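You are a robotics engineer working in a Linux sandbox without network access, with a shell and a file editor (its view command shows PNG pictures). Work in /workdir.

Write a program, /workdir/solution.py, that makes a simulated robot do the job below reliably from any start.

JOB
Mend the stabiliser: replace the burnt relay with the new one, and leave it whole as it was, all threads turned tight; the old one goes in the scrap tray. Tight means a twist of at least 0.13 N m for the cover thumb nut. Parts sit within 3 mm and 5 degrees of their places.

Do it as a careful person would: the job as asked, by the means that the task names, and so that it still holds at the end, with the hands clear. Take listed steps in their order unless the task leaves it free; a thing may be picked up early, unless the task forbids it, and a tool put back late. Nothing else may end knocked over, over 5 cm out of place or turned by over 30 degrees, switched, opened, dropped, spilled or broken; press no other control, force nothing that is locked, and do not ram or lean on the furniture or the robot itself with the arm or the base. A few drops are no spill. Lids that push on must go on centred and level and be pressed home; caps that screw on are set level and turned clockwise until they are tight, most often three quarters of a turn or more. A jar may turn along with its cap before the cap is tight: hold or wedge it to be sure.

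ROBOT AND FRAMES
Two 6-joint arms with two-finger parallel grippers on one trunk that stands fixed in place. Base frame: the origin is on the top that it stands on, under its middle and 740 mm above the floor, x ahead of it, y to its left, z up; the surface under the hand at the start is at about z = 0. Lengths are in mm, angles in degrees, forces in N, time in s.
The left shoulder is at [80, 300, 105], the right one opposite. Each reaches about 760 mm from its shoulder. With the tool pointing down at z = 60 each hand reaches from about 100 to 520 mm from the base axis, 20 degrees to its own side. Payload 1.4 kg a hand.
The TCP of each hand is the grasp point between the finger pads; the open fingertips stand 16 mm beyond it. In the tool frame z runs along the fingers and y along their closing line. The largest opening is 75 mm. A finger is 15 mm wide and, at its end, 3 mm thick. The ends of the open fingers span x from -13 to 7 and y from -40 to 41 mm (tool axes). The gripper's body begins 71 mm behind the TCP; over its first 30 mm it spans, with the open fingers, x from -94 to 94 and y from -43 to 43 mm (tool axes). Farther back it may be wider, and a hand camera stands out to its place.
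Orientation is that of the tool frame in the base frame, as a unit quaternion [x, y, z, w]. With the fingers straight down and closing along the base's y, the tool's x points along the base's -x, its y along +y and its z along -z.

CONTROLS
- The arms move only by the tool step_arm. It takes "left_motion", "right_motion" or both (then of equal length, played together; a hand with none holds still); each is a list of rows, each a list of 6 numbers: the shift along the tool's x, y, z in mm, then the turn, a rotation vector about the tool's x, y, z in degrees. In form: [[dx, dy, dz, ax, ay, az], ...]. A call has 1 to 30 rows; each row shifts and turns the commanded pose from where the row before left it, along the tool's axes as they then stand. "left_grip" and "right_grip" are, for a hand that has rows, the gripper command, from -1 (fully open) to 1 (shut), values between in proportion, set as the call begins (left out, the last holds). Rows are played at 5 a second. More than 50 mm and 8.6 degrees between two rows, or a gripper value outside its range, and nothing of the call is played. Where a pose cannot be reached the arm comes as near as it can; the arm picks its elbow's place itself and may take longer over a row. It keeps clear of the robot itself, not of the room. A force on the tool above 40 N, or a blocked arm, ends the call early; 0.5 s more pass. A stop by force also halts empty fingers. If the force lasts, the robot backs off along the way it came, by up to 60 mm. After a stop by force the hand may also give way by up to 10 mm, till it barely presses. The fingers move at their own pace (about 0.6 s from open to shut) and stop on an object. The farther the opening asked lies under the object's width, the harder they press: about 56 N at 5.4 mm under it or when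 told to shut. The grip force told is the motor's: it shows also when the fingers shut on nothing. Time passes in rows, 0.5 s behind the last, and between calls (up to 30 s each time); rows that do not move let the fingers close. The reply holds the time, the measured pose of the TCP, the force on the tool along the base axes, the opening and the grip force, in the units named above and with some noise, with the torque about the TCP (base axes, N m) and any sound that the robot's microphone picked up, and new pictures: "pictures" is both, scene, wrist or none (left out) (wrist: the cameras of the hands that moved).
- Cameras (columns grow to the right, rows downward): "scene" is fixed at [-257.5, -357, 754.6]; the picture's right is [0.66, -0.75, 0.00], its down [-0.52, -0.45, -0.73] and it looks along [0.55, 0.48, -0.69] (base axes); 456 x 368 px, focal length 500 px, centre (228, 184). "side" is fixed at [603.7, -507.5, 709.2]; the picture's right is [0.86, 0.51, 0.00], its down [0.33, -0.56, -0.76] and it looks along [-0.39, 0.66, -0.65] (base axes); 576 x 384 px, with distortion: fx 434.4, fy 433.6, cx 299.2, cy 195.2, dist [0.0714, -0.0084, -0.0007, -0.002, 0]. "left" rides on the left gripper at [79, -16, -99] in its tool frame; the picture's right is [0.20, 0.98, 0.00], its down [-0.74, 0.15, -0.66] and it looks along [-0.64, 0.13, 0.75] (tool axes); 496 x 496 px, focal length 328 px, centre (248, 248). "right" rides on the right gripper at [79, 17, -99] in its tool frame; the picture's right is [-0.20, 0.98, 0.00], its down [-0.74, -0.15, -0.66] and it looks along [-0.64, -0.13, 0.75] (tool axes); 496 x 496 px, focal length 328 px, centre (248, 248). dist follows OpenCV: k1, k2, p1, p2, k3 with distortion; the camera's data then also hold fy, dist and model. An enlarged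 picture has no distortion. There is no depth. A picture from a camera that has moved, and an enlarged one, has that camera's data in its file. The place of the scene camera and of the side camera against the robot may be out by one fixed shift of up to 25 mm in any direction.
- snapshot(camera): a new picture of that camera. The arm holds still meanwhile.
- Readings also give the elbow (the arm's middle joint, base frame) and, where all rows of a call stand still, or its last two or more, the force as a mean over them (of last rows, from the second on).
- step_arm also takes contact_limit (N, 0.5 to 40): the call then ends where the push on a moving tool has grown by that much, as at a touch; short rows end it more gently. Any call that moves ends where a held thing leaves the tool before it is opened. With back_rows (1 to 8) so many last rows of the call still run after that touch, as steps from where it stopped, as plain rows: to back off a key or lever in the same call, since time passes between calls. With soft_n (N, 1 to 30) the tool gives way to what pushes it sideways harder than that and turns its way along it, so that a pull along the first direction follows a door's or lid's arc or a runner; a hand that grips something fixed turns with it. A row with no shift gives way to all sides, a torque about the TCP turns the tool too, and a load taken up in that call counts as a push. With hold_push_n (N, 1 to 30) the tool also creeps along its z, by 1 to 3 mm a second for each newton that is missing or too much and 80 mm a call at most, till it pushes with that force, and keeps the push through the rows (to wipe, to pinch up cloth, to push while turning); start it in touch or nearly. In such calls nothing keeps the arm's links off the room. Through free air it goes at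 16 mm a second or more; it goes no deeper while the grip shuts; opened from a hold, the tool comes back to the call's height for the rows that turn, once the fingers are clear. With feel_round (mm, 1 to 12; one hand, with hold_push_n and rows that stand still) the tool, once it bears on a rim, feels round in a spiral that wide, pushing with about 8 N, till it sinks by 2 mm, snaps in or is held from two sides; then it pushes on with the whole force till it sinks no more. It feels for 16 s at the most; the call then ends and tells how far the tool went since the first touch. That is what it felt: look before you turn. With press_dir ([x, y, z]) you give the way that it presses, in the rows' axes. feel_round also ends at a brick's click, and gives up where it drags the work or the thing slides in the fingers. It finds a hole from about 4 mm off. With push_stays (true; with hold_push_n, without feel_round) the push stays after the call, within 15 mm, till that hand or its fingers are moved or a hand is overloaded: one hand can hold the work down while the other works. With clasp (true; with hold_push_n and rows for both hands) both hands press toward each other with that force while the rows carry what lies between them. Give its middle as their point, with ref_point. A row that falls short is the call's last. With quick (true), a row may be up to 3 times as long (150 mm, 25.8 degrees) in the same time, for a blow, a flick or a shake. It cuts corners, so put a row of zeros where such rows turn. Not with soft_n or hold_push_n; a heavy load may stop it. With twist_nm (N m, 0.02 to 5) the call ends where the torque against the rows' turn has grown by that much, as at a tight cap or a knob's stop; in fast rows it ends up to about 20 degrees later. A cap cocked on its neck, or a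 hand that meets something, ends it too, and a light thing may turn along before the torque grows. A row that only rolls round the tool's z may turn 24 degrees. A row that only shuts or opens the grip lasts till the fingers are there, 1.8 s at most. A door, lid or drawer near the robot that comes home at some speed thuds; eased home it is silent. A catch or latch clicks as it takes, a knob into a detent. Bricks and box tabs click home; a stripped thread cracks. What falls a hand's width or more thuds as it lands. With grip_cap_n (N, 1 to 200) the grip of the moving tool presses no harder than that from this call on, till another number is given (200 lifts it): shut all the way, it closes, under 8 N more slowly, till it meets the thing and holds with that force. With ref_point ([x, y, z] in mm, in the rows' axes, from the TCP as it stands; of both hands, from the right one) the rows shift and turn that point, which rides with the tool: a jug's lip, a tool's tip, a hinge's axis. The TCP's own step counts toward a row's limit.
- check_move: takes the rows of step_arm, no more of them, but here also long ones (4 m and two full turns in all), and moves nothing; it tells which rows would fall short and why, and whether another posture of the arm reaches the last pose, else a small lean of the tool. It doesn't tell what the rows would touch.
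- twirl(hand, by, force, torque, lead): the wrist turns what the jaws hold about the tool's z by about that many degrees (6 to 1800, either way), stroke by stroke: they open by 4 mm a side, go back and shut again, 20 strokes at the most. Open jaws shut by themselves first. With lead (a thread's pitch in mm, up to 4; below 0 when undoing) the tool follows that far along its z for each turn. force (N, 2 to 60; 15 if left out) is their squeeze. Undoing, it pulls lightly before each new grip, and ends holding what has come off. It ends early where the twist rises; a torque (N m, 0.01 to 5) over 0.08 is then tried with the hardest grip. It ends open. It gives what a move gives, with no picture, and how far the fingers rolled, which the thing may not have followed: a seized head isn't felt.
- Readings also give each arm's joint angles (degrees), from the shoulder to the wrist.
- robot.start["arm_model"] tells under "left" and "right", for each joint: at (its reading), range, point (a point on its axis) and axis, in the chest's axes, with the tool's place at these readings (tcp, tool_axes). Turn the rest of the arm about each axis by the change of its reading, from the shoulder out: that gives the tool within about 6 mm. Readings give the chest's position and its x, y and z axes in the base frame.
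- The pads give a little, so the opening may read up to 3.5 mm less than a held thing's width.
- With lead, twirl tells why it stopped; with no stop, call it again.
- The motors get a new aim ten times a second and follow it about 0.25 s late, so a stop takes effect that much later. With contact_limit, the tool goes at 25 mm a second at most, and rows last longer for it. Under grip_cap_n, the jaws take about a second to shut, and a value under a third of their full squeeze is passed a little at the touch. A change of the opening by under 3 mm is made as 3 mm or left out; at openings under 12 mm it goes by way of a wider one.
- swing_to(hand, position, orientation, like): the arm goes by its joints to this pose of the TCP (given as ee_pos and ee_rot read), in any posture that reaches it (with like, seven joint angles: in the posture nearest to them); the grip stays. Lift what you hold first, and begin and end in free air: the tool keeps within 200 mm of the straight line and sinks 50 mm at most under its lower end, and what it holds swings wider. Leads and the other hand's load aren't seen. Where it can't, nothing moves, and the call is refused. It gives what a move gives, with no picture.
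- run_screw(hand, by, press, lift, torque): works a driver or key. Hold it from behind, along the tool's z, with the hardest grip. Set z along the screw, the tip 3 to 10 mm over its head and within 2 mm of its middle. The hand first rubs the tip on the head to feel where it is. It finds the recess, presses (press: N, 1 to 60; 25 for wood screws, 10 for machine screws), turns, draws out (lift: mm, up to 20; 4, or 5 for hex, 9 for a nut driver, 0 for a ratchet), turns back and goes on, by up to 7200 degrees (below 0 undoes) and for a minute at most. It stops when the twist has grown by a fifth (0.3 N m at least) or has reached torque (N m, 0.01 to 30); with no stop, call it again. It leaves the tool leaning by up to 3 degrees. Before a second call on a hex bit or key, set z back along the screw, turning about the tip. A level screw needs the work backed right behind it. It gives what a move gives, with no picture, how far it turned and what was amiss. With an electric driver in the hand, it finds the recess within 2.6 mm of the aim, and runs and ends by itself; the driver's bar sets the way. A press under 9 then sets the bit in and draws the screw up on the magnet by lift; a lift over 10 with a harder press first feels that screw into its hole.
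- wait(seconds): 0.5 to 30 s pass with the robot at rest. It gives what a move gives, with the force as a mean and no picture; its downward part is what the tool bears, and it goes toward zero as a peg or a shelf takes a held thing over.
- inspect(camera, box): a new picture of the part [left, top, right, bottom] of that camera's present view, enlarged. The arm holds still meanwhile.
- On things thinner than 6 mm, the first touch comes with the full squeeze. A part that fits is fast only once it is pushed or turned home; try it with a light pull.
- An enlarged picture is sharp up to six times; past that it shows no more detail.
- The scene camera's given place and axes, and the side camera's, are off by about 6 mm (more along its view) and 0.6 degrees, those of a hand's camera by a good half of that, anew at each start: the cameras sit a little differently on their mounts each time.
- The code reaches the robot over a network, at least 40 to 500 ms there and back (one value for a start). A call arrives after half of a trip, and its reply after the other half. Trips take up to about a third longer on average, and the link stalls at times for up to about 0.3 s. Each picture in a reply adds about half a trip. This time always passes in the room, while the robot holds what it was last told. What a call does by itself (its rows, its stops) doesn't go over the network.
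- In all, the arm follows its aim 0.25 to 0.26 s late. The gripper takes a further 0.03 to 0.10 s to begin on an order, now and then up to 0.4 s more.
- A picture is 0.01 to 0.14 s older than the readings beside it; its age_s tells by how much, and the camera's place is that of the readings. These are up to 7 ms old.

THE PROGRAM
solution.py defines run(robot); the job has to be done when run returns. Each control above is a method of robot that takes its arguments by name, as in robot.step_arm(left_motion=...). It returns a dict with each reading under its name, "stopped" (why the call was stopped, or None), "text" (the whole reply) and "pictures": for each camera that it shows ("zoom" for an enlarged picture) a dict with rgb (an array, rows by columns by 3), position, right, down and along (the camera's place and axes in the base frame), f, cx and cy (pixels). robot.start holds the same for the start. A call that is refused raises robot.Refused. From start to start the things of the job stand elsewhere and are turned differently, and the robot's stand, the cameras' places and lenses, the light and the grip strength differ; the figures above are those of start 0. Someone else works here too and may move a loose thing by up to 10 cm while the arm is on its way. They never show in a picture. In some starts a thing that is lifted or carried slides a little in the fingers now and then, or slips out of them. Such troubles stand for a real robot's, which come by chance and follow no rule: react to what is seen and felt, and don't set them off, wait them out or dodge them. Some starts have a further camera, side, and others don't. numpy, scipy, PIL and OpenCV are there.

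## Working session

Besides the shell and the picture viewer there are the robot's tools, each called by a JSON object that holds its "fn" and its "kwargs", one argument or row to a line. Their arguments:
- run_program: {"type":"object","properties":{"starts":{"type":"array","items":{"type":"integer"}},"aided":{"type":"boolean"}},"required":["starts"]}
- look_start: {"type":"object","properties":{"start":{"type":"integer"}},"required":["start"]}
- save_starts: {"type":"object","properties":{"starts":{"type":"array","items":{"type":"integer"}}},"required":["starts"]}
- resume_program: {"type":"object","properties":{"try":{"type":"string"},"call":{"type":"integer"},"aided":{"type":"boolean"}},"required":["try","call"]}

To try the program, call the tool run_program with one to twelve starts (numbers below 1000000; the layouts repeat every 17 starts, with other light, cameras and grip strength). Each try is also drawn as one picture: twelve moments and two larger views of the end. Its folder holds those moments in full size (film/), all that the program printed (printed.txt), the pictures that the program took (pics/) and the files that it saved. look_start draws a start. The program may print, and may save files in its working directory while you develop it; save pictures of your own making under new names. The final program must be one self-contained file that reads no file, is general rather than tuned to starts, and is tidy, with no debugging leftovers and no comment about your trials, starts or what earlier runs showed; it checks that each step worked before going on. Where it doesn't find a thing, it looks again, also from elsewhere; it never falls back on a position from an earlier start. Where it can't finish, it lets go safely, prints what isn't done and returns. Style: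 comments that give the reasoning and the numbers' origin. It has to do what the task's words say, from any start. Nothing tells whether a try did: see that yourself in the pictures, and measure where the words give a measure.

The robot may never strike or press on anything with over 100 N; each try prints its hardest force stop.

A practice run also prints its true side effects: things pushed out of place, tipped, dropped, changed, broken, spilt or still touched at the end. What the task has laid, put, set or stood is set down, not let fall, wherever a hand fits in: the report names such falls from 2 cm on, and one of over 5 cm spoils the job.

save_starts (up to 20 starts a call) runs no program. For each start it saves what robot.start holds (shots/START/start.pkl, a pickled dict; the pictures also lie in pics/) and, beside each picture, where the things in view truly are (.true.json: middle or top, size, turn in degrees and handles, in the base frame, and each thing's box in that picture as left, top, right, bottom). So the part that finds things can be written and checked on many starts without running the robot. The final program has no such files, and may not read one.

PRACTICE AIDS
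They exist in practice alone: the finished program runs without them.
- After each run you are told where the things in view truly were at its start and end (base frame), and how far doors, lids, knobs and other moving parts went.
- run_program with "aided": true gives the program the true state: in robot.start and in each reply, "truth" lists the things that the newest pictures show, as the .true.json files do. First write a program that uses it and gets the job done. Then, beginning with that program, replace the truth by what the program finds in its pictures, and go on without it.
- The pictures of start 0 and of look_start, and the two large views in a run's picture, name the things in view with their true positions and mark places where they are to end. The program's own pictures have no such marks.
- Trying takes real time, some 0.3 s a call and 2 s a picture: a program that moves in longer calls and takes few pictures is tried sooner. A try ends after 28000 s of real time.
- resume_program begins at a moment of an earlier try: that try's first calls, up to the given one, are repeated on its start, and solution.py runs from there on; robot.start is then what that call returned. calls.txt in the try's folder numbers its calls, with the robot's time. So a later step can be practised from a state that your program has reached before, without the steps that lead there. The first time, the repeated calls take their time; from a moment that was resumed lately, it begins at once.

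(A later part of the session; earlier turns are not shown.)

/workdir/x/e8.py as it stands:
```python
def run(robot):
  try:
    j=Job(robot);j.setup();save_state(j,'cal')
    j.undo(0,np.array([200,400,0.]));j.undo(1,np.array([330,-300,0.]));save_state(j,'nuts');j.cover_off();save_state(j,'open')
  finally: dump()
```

{"fn": "run_program", "kwargs": {
  "starts": [9],
  "aided": true
}}

```text
start 9: the program crashed; ended at 170 s after 97 calls; force stops 0; side effects: none; picture: runs/013_start9/film.png
truly, at the start (base frame, mm): stabiliser cover middle [253.0, 10.0, 99.0], turned -90.0 degrees; new relay middle [303.0, 280.0, 18.0], turned 1.0 degrees; cover thumb nut middle [289.0, -62.0, 129.0], turned -90.0 degrees; cover thumb nut middle [217.0, 82.0, 129.0], turned -90.0 degrees; scrap top [238.0, -220.0, 4.0], turned -90.0 degrees; scrap tray middle [238.0, -220.0, 13.0], turned -90.0 degrees; relay holder middle [223.0, 210.0, 10.0], turned -90.0 degrees; voltage stabiliser middle [253.0, 10.0, 67.0], turned -90.0 degrees; leaflet middle [601.0, -28.0, 133.0], turned -97.0 degrees
truly, at the end (base frame, mm): stabiliser cover middle [253.0, 10.0, 99.0], turned -90.0 degrees; new relay middle [303.0, 280.0, 18.0], turned 1.0 degrees; cover thumb nut middle [289.0, -62.0, 129.0], turned -90.0 degrees; cover thumb nut middle [217.0, 82.0, 133.0], turned 44.0 degrees; scrap top [238.0, -220.0, 4.0], turned -90.0 degrees; voltage stabiliser middle [253.0, 10.0, 67.0], turned -90.0 degrees; relay holder middle [223.0, 210.0, 10.0], turned -90.0 degrees; scrap tray middle [238.0, -220.0, 13.0], turned -90.0 degrees; leaflet middle [601.0, -28.0, 133.0], turned -97.0 degrees
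S [ 0.6 -0.2  0.   0.   0.  -0.2] [0.6 0.3 2.8 1.3 1.  1.5 0.5 0.9 0.7 0.6 1.3 0.7 0.9 0.6] [array([-0.6,  0.1,  0.2, -1.7, -1. ,  3.2,  0.2,  0.6,  0.5,  0. , -0.5]), array([-0.1,  0.1,  0. ,  2.4,  0.3,  2.6, -0.2, -0.6,  1.7, -0.1, -0.2])]
STATE cal t 65.6
left -120.0 116.0
  see cover 0.95 222 [ 1.3 -0.1 -0.  -0.1  0.   0.2]
  see cover 0.92 214 [ 2.  -0.   0.2 -0.1 -0.   0.3]
shift on closing [ 0.3 -1.1 -0.   0.2 -0.1 -0.1] 20.4 36.0
shift on closing [ 0.4  0.6  0.1 -0.1 -0.   0.1] 20.4 33.2
Traceback (most recent call last):
  File "solution.py", line 1019, in run
    j.undo(0,np.array([200,400,0.]));j.undo(1,np.array([330,-300,0.]));save_state(j,'nuts');j.cover_off();save_state(j,'open')
    ~~~~~~^^^^^^^^^^^^^^^^^^^^^^^^^^
  File "solution.py", line 993, in undo
    a.rest(2,grip=34);self.stroke(a,c,lo,hi,0,step=16)
                      ~~~~~~~~~~~^^^^^^^^^^^^^^^^^^^^^
  File "solution.py", line 966, in stroke
    return a.follow(Q,**k)
           ~~~~~~~~^^^^^^^
  File "solution.py", line 808, in follow
    stopped = self.play(rows[i:i + 30], **options)
  File "solution.py", line 794, in play
    return self.note(self.robot.step_arm(**options))["stopped"]
                     ~~~~~~~~~~~~~~~~~~~^^^^^^^^^^^
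Refused: row 1 steps farther than a row can; nothing moved
```

```bash
cd /workdir && ls && wc -l src/* x/j1.py x/e8.py && cat mk.sh && cat src/a_geom.py src/b_vision.py
```

```text
M.pkl
__pycache__
cal.pkl
dev.py
finger.pkl
kin.py
mk.sh
mont.py
old
pics
relayviews.pkl
runs
shots
solution.py
src
start0
t1.py
t10.py
t11.py
t12.py
t13.py
t14.py
t15.py
t16.py
t17.py
t18.py
t2.pkl
t2.py
t3.py
t4.py
t5.py
t6.py
t7.py
t8.py
t9.py
v
viz.py
x
   94 src/a_geom.py
  248 src/b_vision.py
  124 src/c_shapes.py
   69 src/d_chain.py
   61 src/e_room.py
  290 src/f_arm.py
   24 src/z_dbg.py
  105 x/j1.py
    5 x/e8.py
 1020 total
#!/bin/bash
cd /workdir; cat src/[a-y]_*.py src/z_dbg.py "$@" > solution.py; python3 -m py_compile solution.py
import cv2
import numpy as np
from scipy import ndimage
from scipy.optimize import least_squares
from scipy.spatial.transform import Rotation

# ---------------------------------------------------------------- geometry
# Poses are 4 x 4 matrices, lengths are in mm and angles in degrees. Most of these helpers also
# take whole arrays, so that thousands of poses can be weighed at once.

EX, EY, EZ = np.eye(3)
norm, inv = np.linalg.norm, np.linalg.inv


def unit(v):
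    v = np.asarray(v, float)
    return v / (norm(v, axis=-1, keepdims=True) + 1e-12)


def vector(x=0.0, y=0.0, z=0.0):
    return np.stack(np.broadcast_arrays(x, y, z), -1).astype(float)


def grid(*axes):
    """Every combination of the values, as one flat array for each axis."""
    return [a.ravel().astype(float) for a in np.meshgrid(*axes, indexing="ij")]


def turn(v):
    v = np.radians(np.asarray(v, float))
    return Rotation.from_rotvec(v.reshape(-1, 3)).as_matrix().reshape(v.shape + (3,))


def rotvec(R):
    R = np.asarray(R)[..., :3, :3]
    return np.degrees(Rotation.from_matrix(R.reshape(-1, 3, 3)).as_rotvec()).reshape(R.shape[:-1])


def pose(p=(0, 0, 0), R=np.eye(3)):
    p, R = np.asarray(p, float), np.asarray(R)[..., :3, :3]
    T = np.zeros(np.broadcast_shapes(p.shape[:-1], R.shape[:-2]) + (4, 4))
    T[..., :3, :3], T[..., :3, 3], T[..., 3, 3] = R, p, 1
    return T


def place(T):
    return T[..., :3, 3]


def shift(x=0.0, y=0.0, z=0.0):
    return pose(vector(x, y, z))


def spin(x=0.0, y=0.0, z=0.0):
    return pose(R=turn(vector(x, y, z)))


def screw(d):
    """The pose with the shift d[:3] and the rotation vector d[3:]."""
    d = np.asarray(d, float)
    return pose(d[..., :3], turn(d[..., 3:]))


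def unscrew(T):
    return np.concatenate([place(T), rotvec(T)], -1)


def carry(T, X):
    X = np.asarray(X, float)
    return X @ np.swapaxes(T[..., :3, :3], -1, -2) + (T[..., None, :3, 3] if X.ndim > 1 else place(T))


def heading(v):
    return np.degrees(np.arctan2(v[..., 1], v[..., 0]))


def bearing(angle):
    return vector(np.cos(np.radians(angle)), np.sin(np.radians(angle)))


def wrap(angle, period=360.0):
    return (angle + period / 2) % period - period / 2


def between(a, b):
    return np.degrees(np.arccos(np.clip((unit(a) * unit(b)).sum(-1), -1, 1)))


def corners(low, high, bevel=0.0):
    """The corners of a box; with bevel, those of a box whose edges are cut back by that much."""
    middle, half = np.add(high, low) / 2, np.subtract(high, low) / 2
    signs = vector(*grid(*[(-1, 1)] * 3))
    return np.vstack([middle + signs * (half - bevel * (1 - axis)) for axis in np.eye(3)[:3 if bevel else 1]])


# ------------------------------------------------------- pictures and edges

class View:
    """A picture with its pinhole camera; T takes camera axes to the base frame."""

    def __init__(self, picture):
        self.rgb = cv2.GaussianBlur(picture["rgb"].astype(np.float32), (0, 0), 0.6)
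        self.h, self.w = self.rgb.shape[:2]
        self.f = picture["f"]
        # The given centre counts from the picture's corner, numpy from the first pixel's middle.
        self.c = np.array([picture["cx"], picture["cy"]]) - 0.5
        if picture.get("dist") is not None:
            K = np.array([[self.f, 0, self.c[0]], [0, picture.get("fy", self.f), self.c[1]], [0, 0, 1]])
            square = K.copy()
            square[1, 1] = self.f
            self.rgb = cv2.undistort(self.rgb, K, np.array(picture["dist"], float), None, square)
        axes = np.array([picture["right"], picture["down"], picture["along"]], float).T
        self.T = pose(picture["position"], Rotation.from_matrix(axes).as_matrix())
        self.hidden = np.zeros((self.h, self.w), np.uint8)

    def pixel(self, Xc):
        return Xc[..., :2] / np.maximum(Xc[..., 2:], 1e-3) * self.f + self.c

    def project(self, X):
        return self.pixel(carry(inv(self.T), X))

    def ray(self, uv):
        d = (np.asarray(uv, float) - self.c) / self.f
        return np.concatenate([d, np.ones(d.shape[:-1] + (1,))], -1) @ self.T[:3, :3].T

    def on_level(self, uv, z):
        d = self.ray(uv)
        return self.T[:3, 3] + d * ((z - self.T[2, 3]) / np.minimum(d[..., 2:], -1e-6))

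    def shows(self, uv, margin=2):
        u, v = uv[..., 0], uv[..., 1]
        ok = (u > margin) & (v > margin) & (u < self.w - 1 - margin) & (v < self.h - 1 - margin)
        return ok & (self.hidden[np.clip(v, 0, self.h - 1).astype(int), np.clip(u, 0, self.w - 1).astype(int)] == 0)

    def hide(self, X, grow=2.0):
        """Marks the outline of the points X, widened by grow thousandths of the distance times 3."""
        outline = cv2.convexHull(np.int32(np.clip(self.project(X), -5000, 5000)))
        cv2.fillConvexPoly(self.hidden, outline, 1)
        cv2.polylines(self.hidden, [outline], True, 1, 2 * int(grow * self.f / 328) + 1)

    def colour(self, uv):
        uv = np.asarray(uv, np.float32)
        flat = uv.reshape(-1, uv.shape[-2], 2) if uv.ndim > 2 else uv.reshape(-1, 1, 2)
        out = cv2.remap(self.rgb, flat[..., 0], flat[..., 1], cv2.INTER_LINEAR, borderMode=cv2.BORDER_REPLICATE)
        return out.reshape(uv.shape[:-1] + (3,))


# What an edge's inner side has more of than its outer side, as weights on the logarithms of red,
# green and blue. Ratios of colours don't change with the light's strength or the camera's cast.
ANY = (0.0, 0.0, 0.0)
BLUE = (-0.9, 0.0, 0.9)
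YELLOW = (0.7, 0.2, -0.9)
RED = (1.2, -1.2, 0.0)
DARK = (-0.4, -0.4, -0.4)
LIGHT = (0.4, 0.4, 0.4)


def edge(points, tangents, inward, cue=ANY, weight=1.0):
    """Edge samples as rows: place, direction, a way to the inner side, colour cue, weight."""
    n = len(points)
    columns = [points, unit(tangents), inward, cue]
    return np.c_[tuple(np.broadcast_to(c, (n, 3)) for c in columns) + (np.full(n, weight),)]


def line(a, b, inward=EZ, cue=ANY, weight=1.0, step=4.0):
    a, b = np.asarray(a, float), np.asarray(b, float)
    n = max(2, int(norm(b - a) / step))
    return edge(a + np.outer((np.arange(n) + 0.5) / n, b - a), b - a, inward, cue, weight)


def ring(centre, radius, cue=ANY, weight=1.0, n=24, towards=None):
    """A level circle, or its half that lies towards the given direction."""
    a = np.arange(n) * 2 * np.pi / n
    out = np.c_[np.cos(a), np.sin(a), np.zeros(n)]
    if towards is not None:
        out = out[out @ unit([towards[0], towards[1], 0]) > 0.15]
    return edge(centre + radius * out, np.cross(EZ, out), -out, cue, weight)


def rod(eye, centre, radius, low, high, cue=ANY, weight=1.0, step=3.0):
    """The two outlines of an upright cylinder."""
    gap = np.r_[eye[:2] - centre[:2], 0]
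    angle = np.degrees(np.arccos(min(1.0, radius / max(norm(gap), 1e-6))))
    sides = [bearing(heading(gap) + s * angle) for s in (-1, 1)]
    foot = np.r_[centre[:2], 0]
    return np.vstack([line(foot + radius * s + low * EZ, foot + radius * s + high * EZ, -s, cue, weight, step)
                      for s in sides])


def block(eye, low, high, cue=ANY, weight=1.0, crease=0.5, step=4.0, skip=()):
    """The edges of a box that show from eye: outlines with the cue, creases with none.
    skip names faces, as (axis, 0 or 1), whose edges are left out."""
    corner = np.array([low, high], float)
    faces = [(a, s) for a in range(3) for s in (0, 1)]
    seen = {(a, s): (eye[a] - corner[s, a]) * (2 * s - 1) > 0 for a, s in faces}
    rows = [np.zeros((0, 13))]
    for f in faces:
        for g in faces:
            if f[0] < g[0] and (seen[f] or seen[g]) and f not in skip and g not in skip:
                ends = corner.copy()
                ends[:, f[0]], ends[:, g[0]] = corner[f[1], f[0]], corner[g[1], g[0]]
                inward = np.eye(3)[f[0]] * (1 - 2 * f[1]) + np.eye(3)[g[0]] * (1 - 2 * g[1])
                if seen[f] != seen[g]:
                    rows.append(line(*ends, inward, cue, weight, step))
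                elif crease:
                    rows.append(line(*ends, inward, ANY, weight * crease, step))
    return np.vstack(rows)


def drum(centre, radius, low, high):
    """Points around both ends of an upright cylinder."""
    angle, z = grid(np.arange(0, 360, 10), (low, high))
    return centre + radius * bearing(angle) + vector(z=z)


def outline(eye, points, cue=ANY, weight=1.0, step=4.0):
    """The outline, as seen from eye, of the convex body that has these corners."""
    middle = points.mean(0)
    flat = (points - eye) @ np.linalg.svd((middle - eye)[None])[2].T
    loop = points[cv2.convexHull(np.float32(1000 * flat[:, 1:] / flat[:, :1]), returnPoints=False).ravel()]
    sides = np.roll(loop, -1, 0) - loop
    run = np.r_[0, np.cumsum(norm(sides, axis=1))]
    at = np.arange(step / 2, run[-1], step)
    k = np.searchsorted(run, at) - 1
    samples = loop[k] + unit(sides[k]) * (at - run[k])[:, None]
    return edge(samples, sides[k], middle - samples, cue, weight)


def unhidden(edges, eye, *boxes):
    """Drops the samples whose line of sight crosses one of the boxes (low, high)."""
    for low, high in boxes:
        d = eye - edges[:, :3]
        d = np.where(abs(d) < 1e-9, 1e-9, d)
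        a, b = (np.add(low, 0.2) - edges[:, :3]) / d, (np.add(high, -0.2) - edges[:, :3]) / d
        enter, leave = np.minimum(a, b).max(1), np.maximum(a, b).min(1)
        edges = edges[(enter > leave) | (leave < 0) | (enter > 1)]
    return edges


def edge_profiles(view, T, edges, reach):
    """For an object at T in camera axes: how much each sample's surroundings look like its edge,
    up to reach pixels to either side, and how the sample moves with a screw of the object."""
    X = carry(T, edges[:, :3])
    uv = view.pixel(X)
    along = view.pixel(X + 0.01 * edges[:, 3:6] @ T[:3, :3].T) - uv
    keep = (X[:, 2] > 20) & view.shows(uv) & (norm(along, axis=1) * X[:, 2] > 0.002 * view.f)
    edges, X, uv, along = edges[keep], X[keep], uv[keep], unit(along[keep])
    if not len(edges):
        return None
    normal = along[:, ::-1] * [1, -1]
    inward = view.pixel(X + 0.01 * edges[:, 6:9] @ T[:3, :3].T) - uv
    normal *= np.where((normal * inward).sum(1) < 0, -1, 1)[:, None]
    at = uv[:, None] + np.arange(-reach - 1, reach + 2)[None, :, None] * normal[:, None]
    strip = sum(view.colour(at + k * along[:, None]) for k in (-1.5, 0, 1.5)) / 3
    slope = (strip[:, 2:] - strip[:, :-2]) / 2
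    # Adding 12 grey levels keeps the grain of dark parts from counting as contrast.
    contrast = slope / (ndimage.uniform_filter1d(strip, 7, axis=1)[:, 1:-1] + 12)
    cue = edges[:, None, 9:12]
    score = np.where(cue.any(2), (contrast * cue).sum(2), np.sqrt((contrast ** 2).mean(2)))
    score = np.maximum(score, 0) * view.shows(at[:, 1:-1], 1)
    g = np.c_[normal, -(normal * X[:, :2]).sum(1) / X[:, 2]] * (view.f / X[:, 2:]) @ T[:3, :3]
    J = np.c_[g, np.cross(edges[:, :3], g) * np.pi / 180]
    return score, norm(slope, axis=2), J, edges[:, 12], uv, normal


def edge_offsets(score, steep, gate):
    """The best edge near each sample: its offset in pixels and how far it can be trusted."""
    n, width = score.shape
    rows, offsets = np.arange(n), np.arange(width) - width // 2
    strength = score / (score + 0.05)
    peak = np.zeros_like(score, bool)
    peak[:, 2:-2] = (score[:, 2:-2] >= score[:, 1:-3]) & (score[:, 2:-2] > score[:, 3:-1])
    merit = peak * strength * np.exp(-0.5 * (offsets / gate) ** 2)
    k = np.clip(merit.argmax(1), 2, width - 3)
    trust = np.where((merit.max(1) > 0) & (score[rows, k] > 0.012), strength[rows, k], 0.0)
    # The place comes from the plain slope, which doesn't lean to the darker side as contrast does.
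    k = k - 1 + np.stack([steep[rows, k + i] for i in (-1, 0, 1)], 1).argmax(1)
    a, b, c = (steep[rows, k + i] for i in (-1, 0, 1))
    return offsets[k] + np.clip(0.5 * (a - c) / np.minimum(a - 2 * b + c, -1e-6), -0.7, 0.7), trust


class Fit:
    """An object's pose T with the share of its edges that were found there (quality), their
    number, and the covariance of a screw applied in the object's own axes."""

    def __init__(self, T, quality=0.0, count=0, cov=None):
        self.T, self.quality, self.count, self.cov = T, quality, count, cov


def fit_edges(views, shape, T, spread, search=True):
    """Moves the pose T until the edges shape(eye) lie on edges in the views.
    spread holds the pose's uncertainty: six standard deviations, or their covariance."""
    spread = np.asarray(spread, float)
    cov = np.diag(spread ** 2) if spread.ndim == 1 else spread
    root = np.linalg.cholesky(cov + 1e-8 * np.eye(6))
    start = T

    def gather(reach):
        parts = []
        for view in views:
            local = inv(view.T) @ T
            parts.append(edge_profiles(view, local, shape(inv(local)[:3, 3]), reach))
        parts = [p for p in parts if p is not None]
        return [np.concatenate(c) for c in zip(*parts)] if parts else None

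    found = gather(6)
    if found is None:
        return Fit(T)
    if search:
        # The offsets are nearly linear in the screw, so thousands of poses can be scored by
        # looking up profiles taken once. The profiles get sharper as the swarm contracts.
        rng = np.random.default_rng(0)
        reach = int(np.clip(3 * np.median(norm(found[2] @ root, axis=1)) + 6, 8, 110))
        score, _, J, weight = gather(reach)[:4]
        strength, A, rows = score / (score + 0.05), J @ root, np.arange(len(J))[:, None]
        swarm = rng.normal(size=(3000, 6)) * 1.2
        for blur in np.geomspace(max(reach / 9, 1.5), 1.0, 9):
            ramp = np.exp(-0.5 * (np.arange(-int(3 * blur), int(3 * blur) + 1) / blur) ** 2)
            near = np.exp(ndimage.grey_dilation(np.log(strength + 1e-3), structure=np.log(ramp)[None]))
            near[:, [0, -1]] = 0.15
            index = np.clip(np.rint(A @ swarm.T) + reach, 0, 2 * reach).astype(int)
            merit = weight @ near[rows, index] / weight.sum() - 0.003 * (swarm ** 2).sum(1)
            elite = swarm[np.argsort(-merit)[:40]]
            jitter = np.linalg.cholesky(inv(A.T @ A / len(A) / (0.55 * blur) ** 2 + 4 * np.eye(6)))
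            swarm = np.vstack([elite, np.repeat(elite, 30, 0) + rng.normal(size=(1200, 6)) @ jitter.T])
        T = T @ screw(root @ elite[0])
    for gate in (4.0, 3.0, 2.0, 1.5, 1.5):
        found = gather(10)
        if found is None:
            return Fit(T)
        score, steep, J, weight = found[:4]
        offset, trust = edge_offsets(score, steep, gate)
        prior, step = inv(root @ root.T), np.zeros(6)
        for _ in range(5):
            # Neighbouring samples err alike, so each counts as if it were good to 1 pixel only.
            w = weight * trust / (1 + ((offset - J @ step) / (0.4 * gate)) ** 2) ** 2
            H = J.T @ (w[:, None] * J) + prior
            step = np.linalg.solve(H, J.T @ (w * offset) - prior @ unscrew(inv(start) @ T))
        T = T @ screw(step)
    good = (trust > 0) & (abs(offset - J @ step) < 1.2)
    return Fit(T, weight[good].sum() / weight.sum(), int(good.sum()), inv(H))
```

```bash
cd /workdir && cat src/c_shapes.py src/d_chain.py src/e_room.py
```

```text
# ------------------------------------------------------------------ shapes
# Sizes were measured by fitting these outlines to many pictures. The stabiliser's frame lies on
# the table under its middle; x points from its front panel to its back, y along its length.

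COVER_BOX = ((-60.9, -93, 45.6), (60.9, 93, 122))
HANDLE_BOX = ((-5.5, -39, 141), (5.5, 39, 151))
STUDS = (vector(-36, 72), vector(36, -72))
COVER_TOP, STUD_TOP, NUT_HEIGHT, NUT_RADIUS = 122.0, 133.0, 13.0, 11.2
CHASSIS_BOX = ((-64, -96, 6), (64, 96, 46))
CORE_BOX = ((-7, -6, 46), (23, 58, 102))
COIL_BOX = ((-24, 8, 54), (40, 44, 94))
SOCKET, SOCKET_RADIUS, SOCKET_TOP = vector(-12, -46), 17.0, 62.0
# A relay's frame lies in the underside of its square flange; z leads away from the pins, and the
# key faces -x. Pressed home, it is turned like the stabiliser.
SEAT = pose(SOCKET + 67 * EZ)
RELAY_BOXES = (((-17.5, -17.5, 0), (17.5, 17.5, 47.4)), ((-10, -10, -19), (10, 10, 0)))
PIN_TIP = -19.0
HOLDER_BOX = ((-30, -30, 0), (30, 30, 20))
TRAY_BOX = ((-50, -60, 0), (50, 60, 25))


def cover_shape(eye, nuts=()):
    rows = [block(eye, *COVER_BOX, BLUE, 1, 0.4, step=5)]
    rows += [ring(STUDS[i] + (COVER_TOP + NUT_HEIGHT - 0.15) * EZ, NUT_RADIUS, YELLOW) for i in nuts]
    handle = block(eye, *HANDLE_BOX, np.negative(BLUE), 0.5, 0, step=5)
    return np.vstack([unhidden(np.vstack(rows), eye, HANDLE_BOX), handle])


def closed_shape(eye):
    return cover_shape(eye, (0, 1))


def chassis_shape(eye):
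    socket = drum(SOCKET, SOCKET_RADIUS, 46, SOCKET_TOP)
    studs = [rod(eye, s, 3.9, 48, 118, YELLOW) for s in STUDS] + [rod(eye, s, 2.7, 124, 131, LIGHT, 1, 2) for s in STUDS]
    rows = np.vstack([outline(eye, corners(*CHASSIS_BOX, 2), ANY), outline(eye, socket, DARK, 1, 1.5), *studs])
    core = outline(eye, corners(*CORE_BOX, 1), DARK, 0.7)
    return unhidden(np.vstack([unhidden(rows, eye, CORE_BOX), core]), eye, COIL_BOX)


def relay_shape(eye, new=True):
    """The new relay has a clear amber case with a red coil in it, the burnt one a dark case."""
    flange_box, case_box = ((-17.5, -17.5, 0), (17.5, 17.5, 3.4)), ((-17.5, -17.5, 3.4), (17.5, 17.5, 47.4))
    boss_box = ((-12, -12, -19), (12, 12, 0))
    case = unhidden(outline(eye, corners(*case_box, 2), YELLOW if new else DARK, 1, 2), eye, flange_box)
    flange = outline(eye, corners(*flange_box, 0.5), DARK, 1, 2)
    boss, spigot = outline(eye, drum(0, 14.5, -4, 0), DARK, 1, 2), outline(eye, drum(0, 3.8, -18.6, -4), DARK, 1, 1.2)
    dark = np.vstack([flange[flange[:, 2] < 2], boss[boss[:, 2] < -0.3], spigot[spigot[:, 2] < -15.5]])
    rows = [case[case[:, 2] > 6], unhidden(dark, eye, RELAY_BOXES[0]), unhidden(flange[flange[:, 2] >= 2], eye, case_box)]
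    if new:
        rows.append(unhidden(rod(eye, 4 * EX, 8.8, 10, 32, RED, 0.5, 2), eye, flange_box))
    return np.vstack(rows)


def burnt_shape(eye):
    return relay_shape(eye, False)


def holder_shape(eye):
    return np.vstack([outline(eye, corners(*HOLDER_BOX), RED, 1, 3), ring(20 * EZ, 11, DARK)])


def tray_shape(eye):
    return outline(eye, np.vstack([drum(vector(41 * x, 51 * y), 9, 0, 25) for x in (-1, 1) for y in (-1, 1)]), RED)


def nut_shape(eye):
    """A thumb nut, with the origin in the middle of its underside."""
    return np.vstack([outline(eye, drum(0, NUT_RADIUS, 4, NUT_HEIGHT - 0.15), YELLOW, 1, 1.5),
                      ring(NUT_HEIGHT * EZ, 3.0, DARK, 0.7, 12)])


# What the hands have to keep clear of.
BOXES = {
    "chassis": [((-67, -96, 0), (64, 96, 46)), CORE_BOX, COIL_BOX, (SOCKET + [-16, -16, 46], SOCKET + [16, 16, 62])]
    + [(stud + [-3.5, -3.5, 46], stud + [3.5, 3.5, STUD_TOP]) for stud in STUDS],
    "cover": [COVER_BOX, ((-6, -40, 122), (6, 40, 152))],
    "nut": [((-10, -10, 0), (10, 10, NUT_HEIGHT))],
    "relay": RELAY_BOXES,
    "holder": [HOLDER_BOX],
    "tray": [((-50, -60, 0), (50, 60, 4)), ((-50, -60, 0), (-46, 60, 25)), ((46, -60, 0), (50, 60, 25)),
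             ((-50, -60, 0), (50, -56, 25)), ((-50, 56, 0), (50, 60, 25))],
}

# The fingers' outlines as the left hand's camera sees them (the right hand is its mirror image):
# which finger, whether the edge is its back, and the two ends as x, way out from the pad, z.
FINGER_EDGES = (
    (-1, True, (5.48, 2.75, 15.85), (5.47, 7.16, -8.82)),
    (-1, True, (5.77, 6.35, -8.81), (5.7, 24.55, -52.14)),
    (-1, False, (-4.68, -0.91, 15.08), (-57.56, 2.64, -39.87)),
    (1, True, (5.86, 3.3, 12.45), (5.84, 8.75, -17.3)),
    (1, True, (6.08, 9.79, -17.29), (5.66, 22.49, -46.64)),
    (1, False, (-5.57, -0.48, 15.27), (-51.94, 2.43, -35.44)),
    (1, False, (7.16, 0.16, 15.61), (-4.59, 0.13, 15.84)),
)
# Hulls that hide things from the camera: a finger (as above) and the rail that carries both.
FINGER_HULLS = (
    ((7.3, -1, 17.5), (-6, -1, 17.5), (7.3, 3.5, 17.5), (-6, 3.5, 17.5), (7.3, 9, -13), (7.3, -1, -13), (-31, 0, -13)),
    ((7.3, 8, -11), (7.3, -1, -11), (-29, 0, -11), (7.3, 28, -55), (7.3, 0, -55), (-73, 2, -55), (-73, 28, -55)),
)
RAIL_BOX = ((-90, -60, -74), (14, 60, -70))
# Balls (x, y, z, radius) that fill a finger, and the rest of the hand with its camera.
FINGER_BALLS = ((5, 1.5, 14, 2), (-2, 1.5, 14, 2), (4, 3, 0, 3.5), (-12, 3, 0, 3.5), (2, 5, -15, 6), (-22, 5, -15, 6),
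                (-1, 8, -32, 9), (-20, 8, -32, 9), (-38, 8, -32, 9), (-6, 12, -54, 14), (-33, 12, -54, 14),
                (-58, 12, -54, 14), (-82, 12, -58, 14))
HAND_BALLS = np.array([(x, y, -86, 20) for x in (-8, -44, -80) for y in (-40, 0, 40)]
                      + [(-44, 0, -125, 38), (84, -16, -106, 20), (50, -14, -116, 12), (15, -10, -126, 12)], float)


def finger_points(points, finger, opening, mirror):
    points = np.array(points, float)
    points[:, 1] = mirror * finger * (points[:, 1] + opening / 2)
    return points


def finger_shape(opening, mirror):
    rows = []
    for finger, back, a, b in FINGER_EDGES:
        a, b = finger_points([a, b], finger, opening, mirror)
        inward = mirror * finger * (-EY if back else EY)
        rows.append(line(a + 0.1 * (b - a), b - 0.1 * (b - a), inward, DARK, 1, 1.5 if b[2] > -20 else 3))
    return np.vstack(rows)


# -------------------------------------------------------------- kinematics

def tool_pose(p, yaw, tilt=0.0, roll=0.0):
    """Fingers down at p, tipped by tilt towards the heading yaw and rolled about themselves."""
    return pose(p) @ spin(z=yaw) @ spin(y=180 - np.asarray(tilt)) @ spin(z=roll)


class Chain:
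    """An arm's geometry: a turret, three joints that pitch, one that swings the hand sideways and
    one that rolls it. The last two axes meet in the wrist, so the joints can be solved directly."""

    def __init__(self, start, side):
        model = start["arm_model"][side]
        self.joints = [i for i, (low, high) in enumerate(model["range"]) if high > low]
        chest = pose(start["chest position"], np.array(start["chest axes"]).T)
        self.home = np.array(model["at"])[self.joints]
        self.low, self.high = np.array(model["range"])[self.joints].T
        self.points = points = carry(chest, np.array(model["point"])[self.joints])
        self.axes = axes = unit(np.array(model["axis"])[self.joints] @ chest[:3, :3].T)
        self.tool = chest @ pose(model["tcp"], turn(rotvec(np.array(model["tool_axes"]).T)))
        self.base = points[0] * [1, 1, 0]
        self.twists = np.zeros((6, 4, 4))
        self.twists[:, :3, :3] = np.cross(np.eye(3), axes[:, None])
        self.twists[:, :3, 3] = np.cross(points, axes)
        self.wrist = points[5] + axes[5] * ((points[4] - points[5]) @ axes[5])
        self.lengths = norm(np.diff([*points[1:4], self.wrist], axis=0), axis=1)
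        self.signs = np.sign([axes[0, 2], 1, 1, 1, axes[4] @ np.cross(self.tool[:3, 2], axes[3]),
                              axes[5] @ self.tool[:3, 2]])
        self.offsets = self.home - self.signs * self.angles(self.tool)[0]

    def links(self, q):
        """What the joint angles q do to each link, from where it is in the model's own posture."""
        a = np.radians(q - self.home)[..., None, None]
        steps = np.eye(4) + np.sin(a) * self.twists + (1 - np.cos(a)) * (self.twists @ self.twists)
        links = [steps[..., 0, :, :]]
        for j in range(1, 6):
            links.append(links[-1] @ steps[..., j, :, :])
        return links

    def forward(self, q):
        return self.links(q)[5] @ self.tool

    def angles(self, T):
        """The six angles of the posture with the elbow up, and by how many mm the arm is too short."""
        wrist, z = carry(T @ inv(self.tool), self.wrist), T[..., :3, 2]
        yaw = heading(wrist - self.base)
        out, across = bearing(yaw), bearing(yaw + 90)
        swing = np.arcsin(np.clip((z * across).sum(-1), -1, 1))
        pitch = np.arctan2((z * out).sum(-1), z[..., 2]) % (2 * np.pi)
        upper, fore, last = self.lengths
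        r = norm((wrist - self.base)[..., :2], axis=-1) - last * np.sin(pitch)
        r = r - norm((self.points[1] - self.base)[:2])
        h = wrist[..., 2] - last * np.cos(pitch) - self.points[1, 2]
        span = np.hypot(r, h)
        elbow = np.arccos(np.clip((span ** 2 - upper ** 2 - fore ** 2) / (2 * upper * fore), -1, 1))
        shoulder = np.arctan2(r, h) - np.arctan2(fore * np.sin(elbow), upper + fore * np.cos(elbow))
        roll = np.arctan2((T[..., :3, 0] * across).sum(-1), (T[..., :3, 1] * across).sum(-1))
        angles = np.degrees([shoulder, elbow, pitch - shoulder - elbow, swing, roll])
        return np.stack([yaw, *angles], -1), np.maximum(span - upper - fore, 0)

    def backward(self, T):
        angles, short = self.angles(T)
        return self.offsets + self.signs * angles, short

    def slack(self, q):
        """How many degrees the joint nearest to its end stop has left."""
        return np.minimum(q - self.low, self.high - q).min(-1)


# --------------------------------------------------------------- obstacles

class Stuck(Exception):
    """A step that can't be finished; the text tells what went wrong."""


def beads(a, b, first, last, n):
    """n balls (x, y, z, radius) from a to b, their radius going from first to last."""
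    return np.linspace([*a, first], [*b, last], n)


def balls_of(boxes, size):
    """Balls of about that radius which together fill the boxes."""
    out = []
    for low, high in boxes:
        extent = np.subtract(high, low)
        radius = min(size, extent.min() / 2)
        axes = [np.linspace(a + radius, b - radius, int(np.ceil((b - a - 2 * radius) / (1.5 * size))) + 1)
                for a, b in zip(low, high)]
        centres = vector(*grid(*axes))
        out.append(np.c_[centres, np.full(len(centres), 1.25 * radius)])
    return np.vstack(out)


def carry_balls(T, balls):
    centres = carry(T, balls[:, :3])
    return np.concatenate([centres, np.broadcast_to(balls[:, 3:], centres.shape[:-1] + (1,))], -1)


def ball_gap(a, b):
    """The least gap between two sets of balls."""
    A, B = a[..., :3], b[..., :3]
    square = (A ** 2).sum(-1)[..., None] + (B ** 2).sum(-1)[..., None, :] - 2 * A @ np.swapaxes(B, -1, -2)
    return (np.sqrt(np.maximum(square, 0)) - a[..., 3:] - b[..., None, :, 3]).min((-1, -2))


class Room:
    """What stands on the table, by name: each thing is a pose and some boxes in its own axes."""

    def __init__(self):
        self.things, self.arms = {}, []

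    def put(self, name, T, boxes):
        self.things[name] = (T, np.array(boxes, float))

    def take(self, name):
        self.things.pop(name, None)

    def gap(self, balls, skip=()):
        """The least gap between the balls and any thing; below 0 where they meet."""
        gap = np.full(balls.shape[:-1], np.inf) if "table" in skip else balls[..., 2].copy()
        for name, (T, boxes) in self.things.items():
            if name not in skip:
                X = carry(inv(T), balls[..., :3])
                for low, high in boxes:
                    x, y, z = (np.maximum(low[k] - X[..., k], X[..., k] - high[k]) for k in range(3))
                    outside = np.sqrt(np.maximum(x, 0) ** 2 + np.maximum(y, 0) ** 2 + np.maximum(z, 0) ** 2)
                    gap = np.minimum(gap, outside + np.minimum(np.maximum(np.maximum(x, y), z), 0))
        return (gap - balls[..., 3]).min(-1)
```

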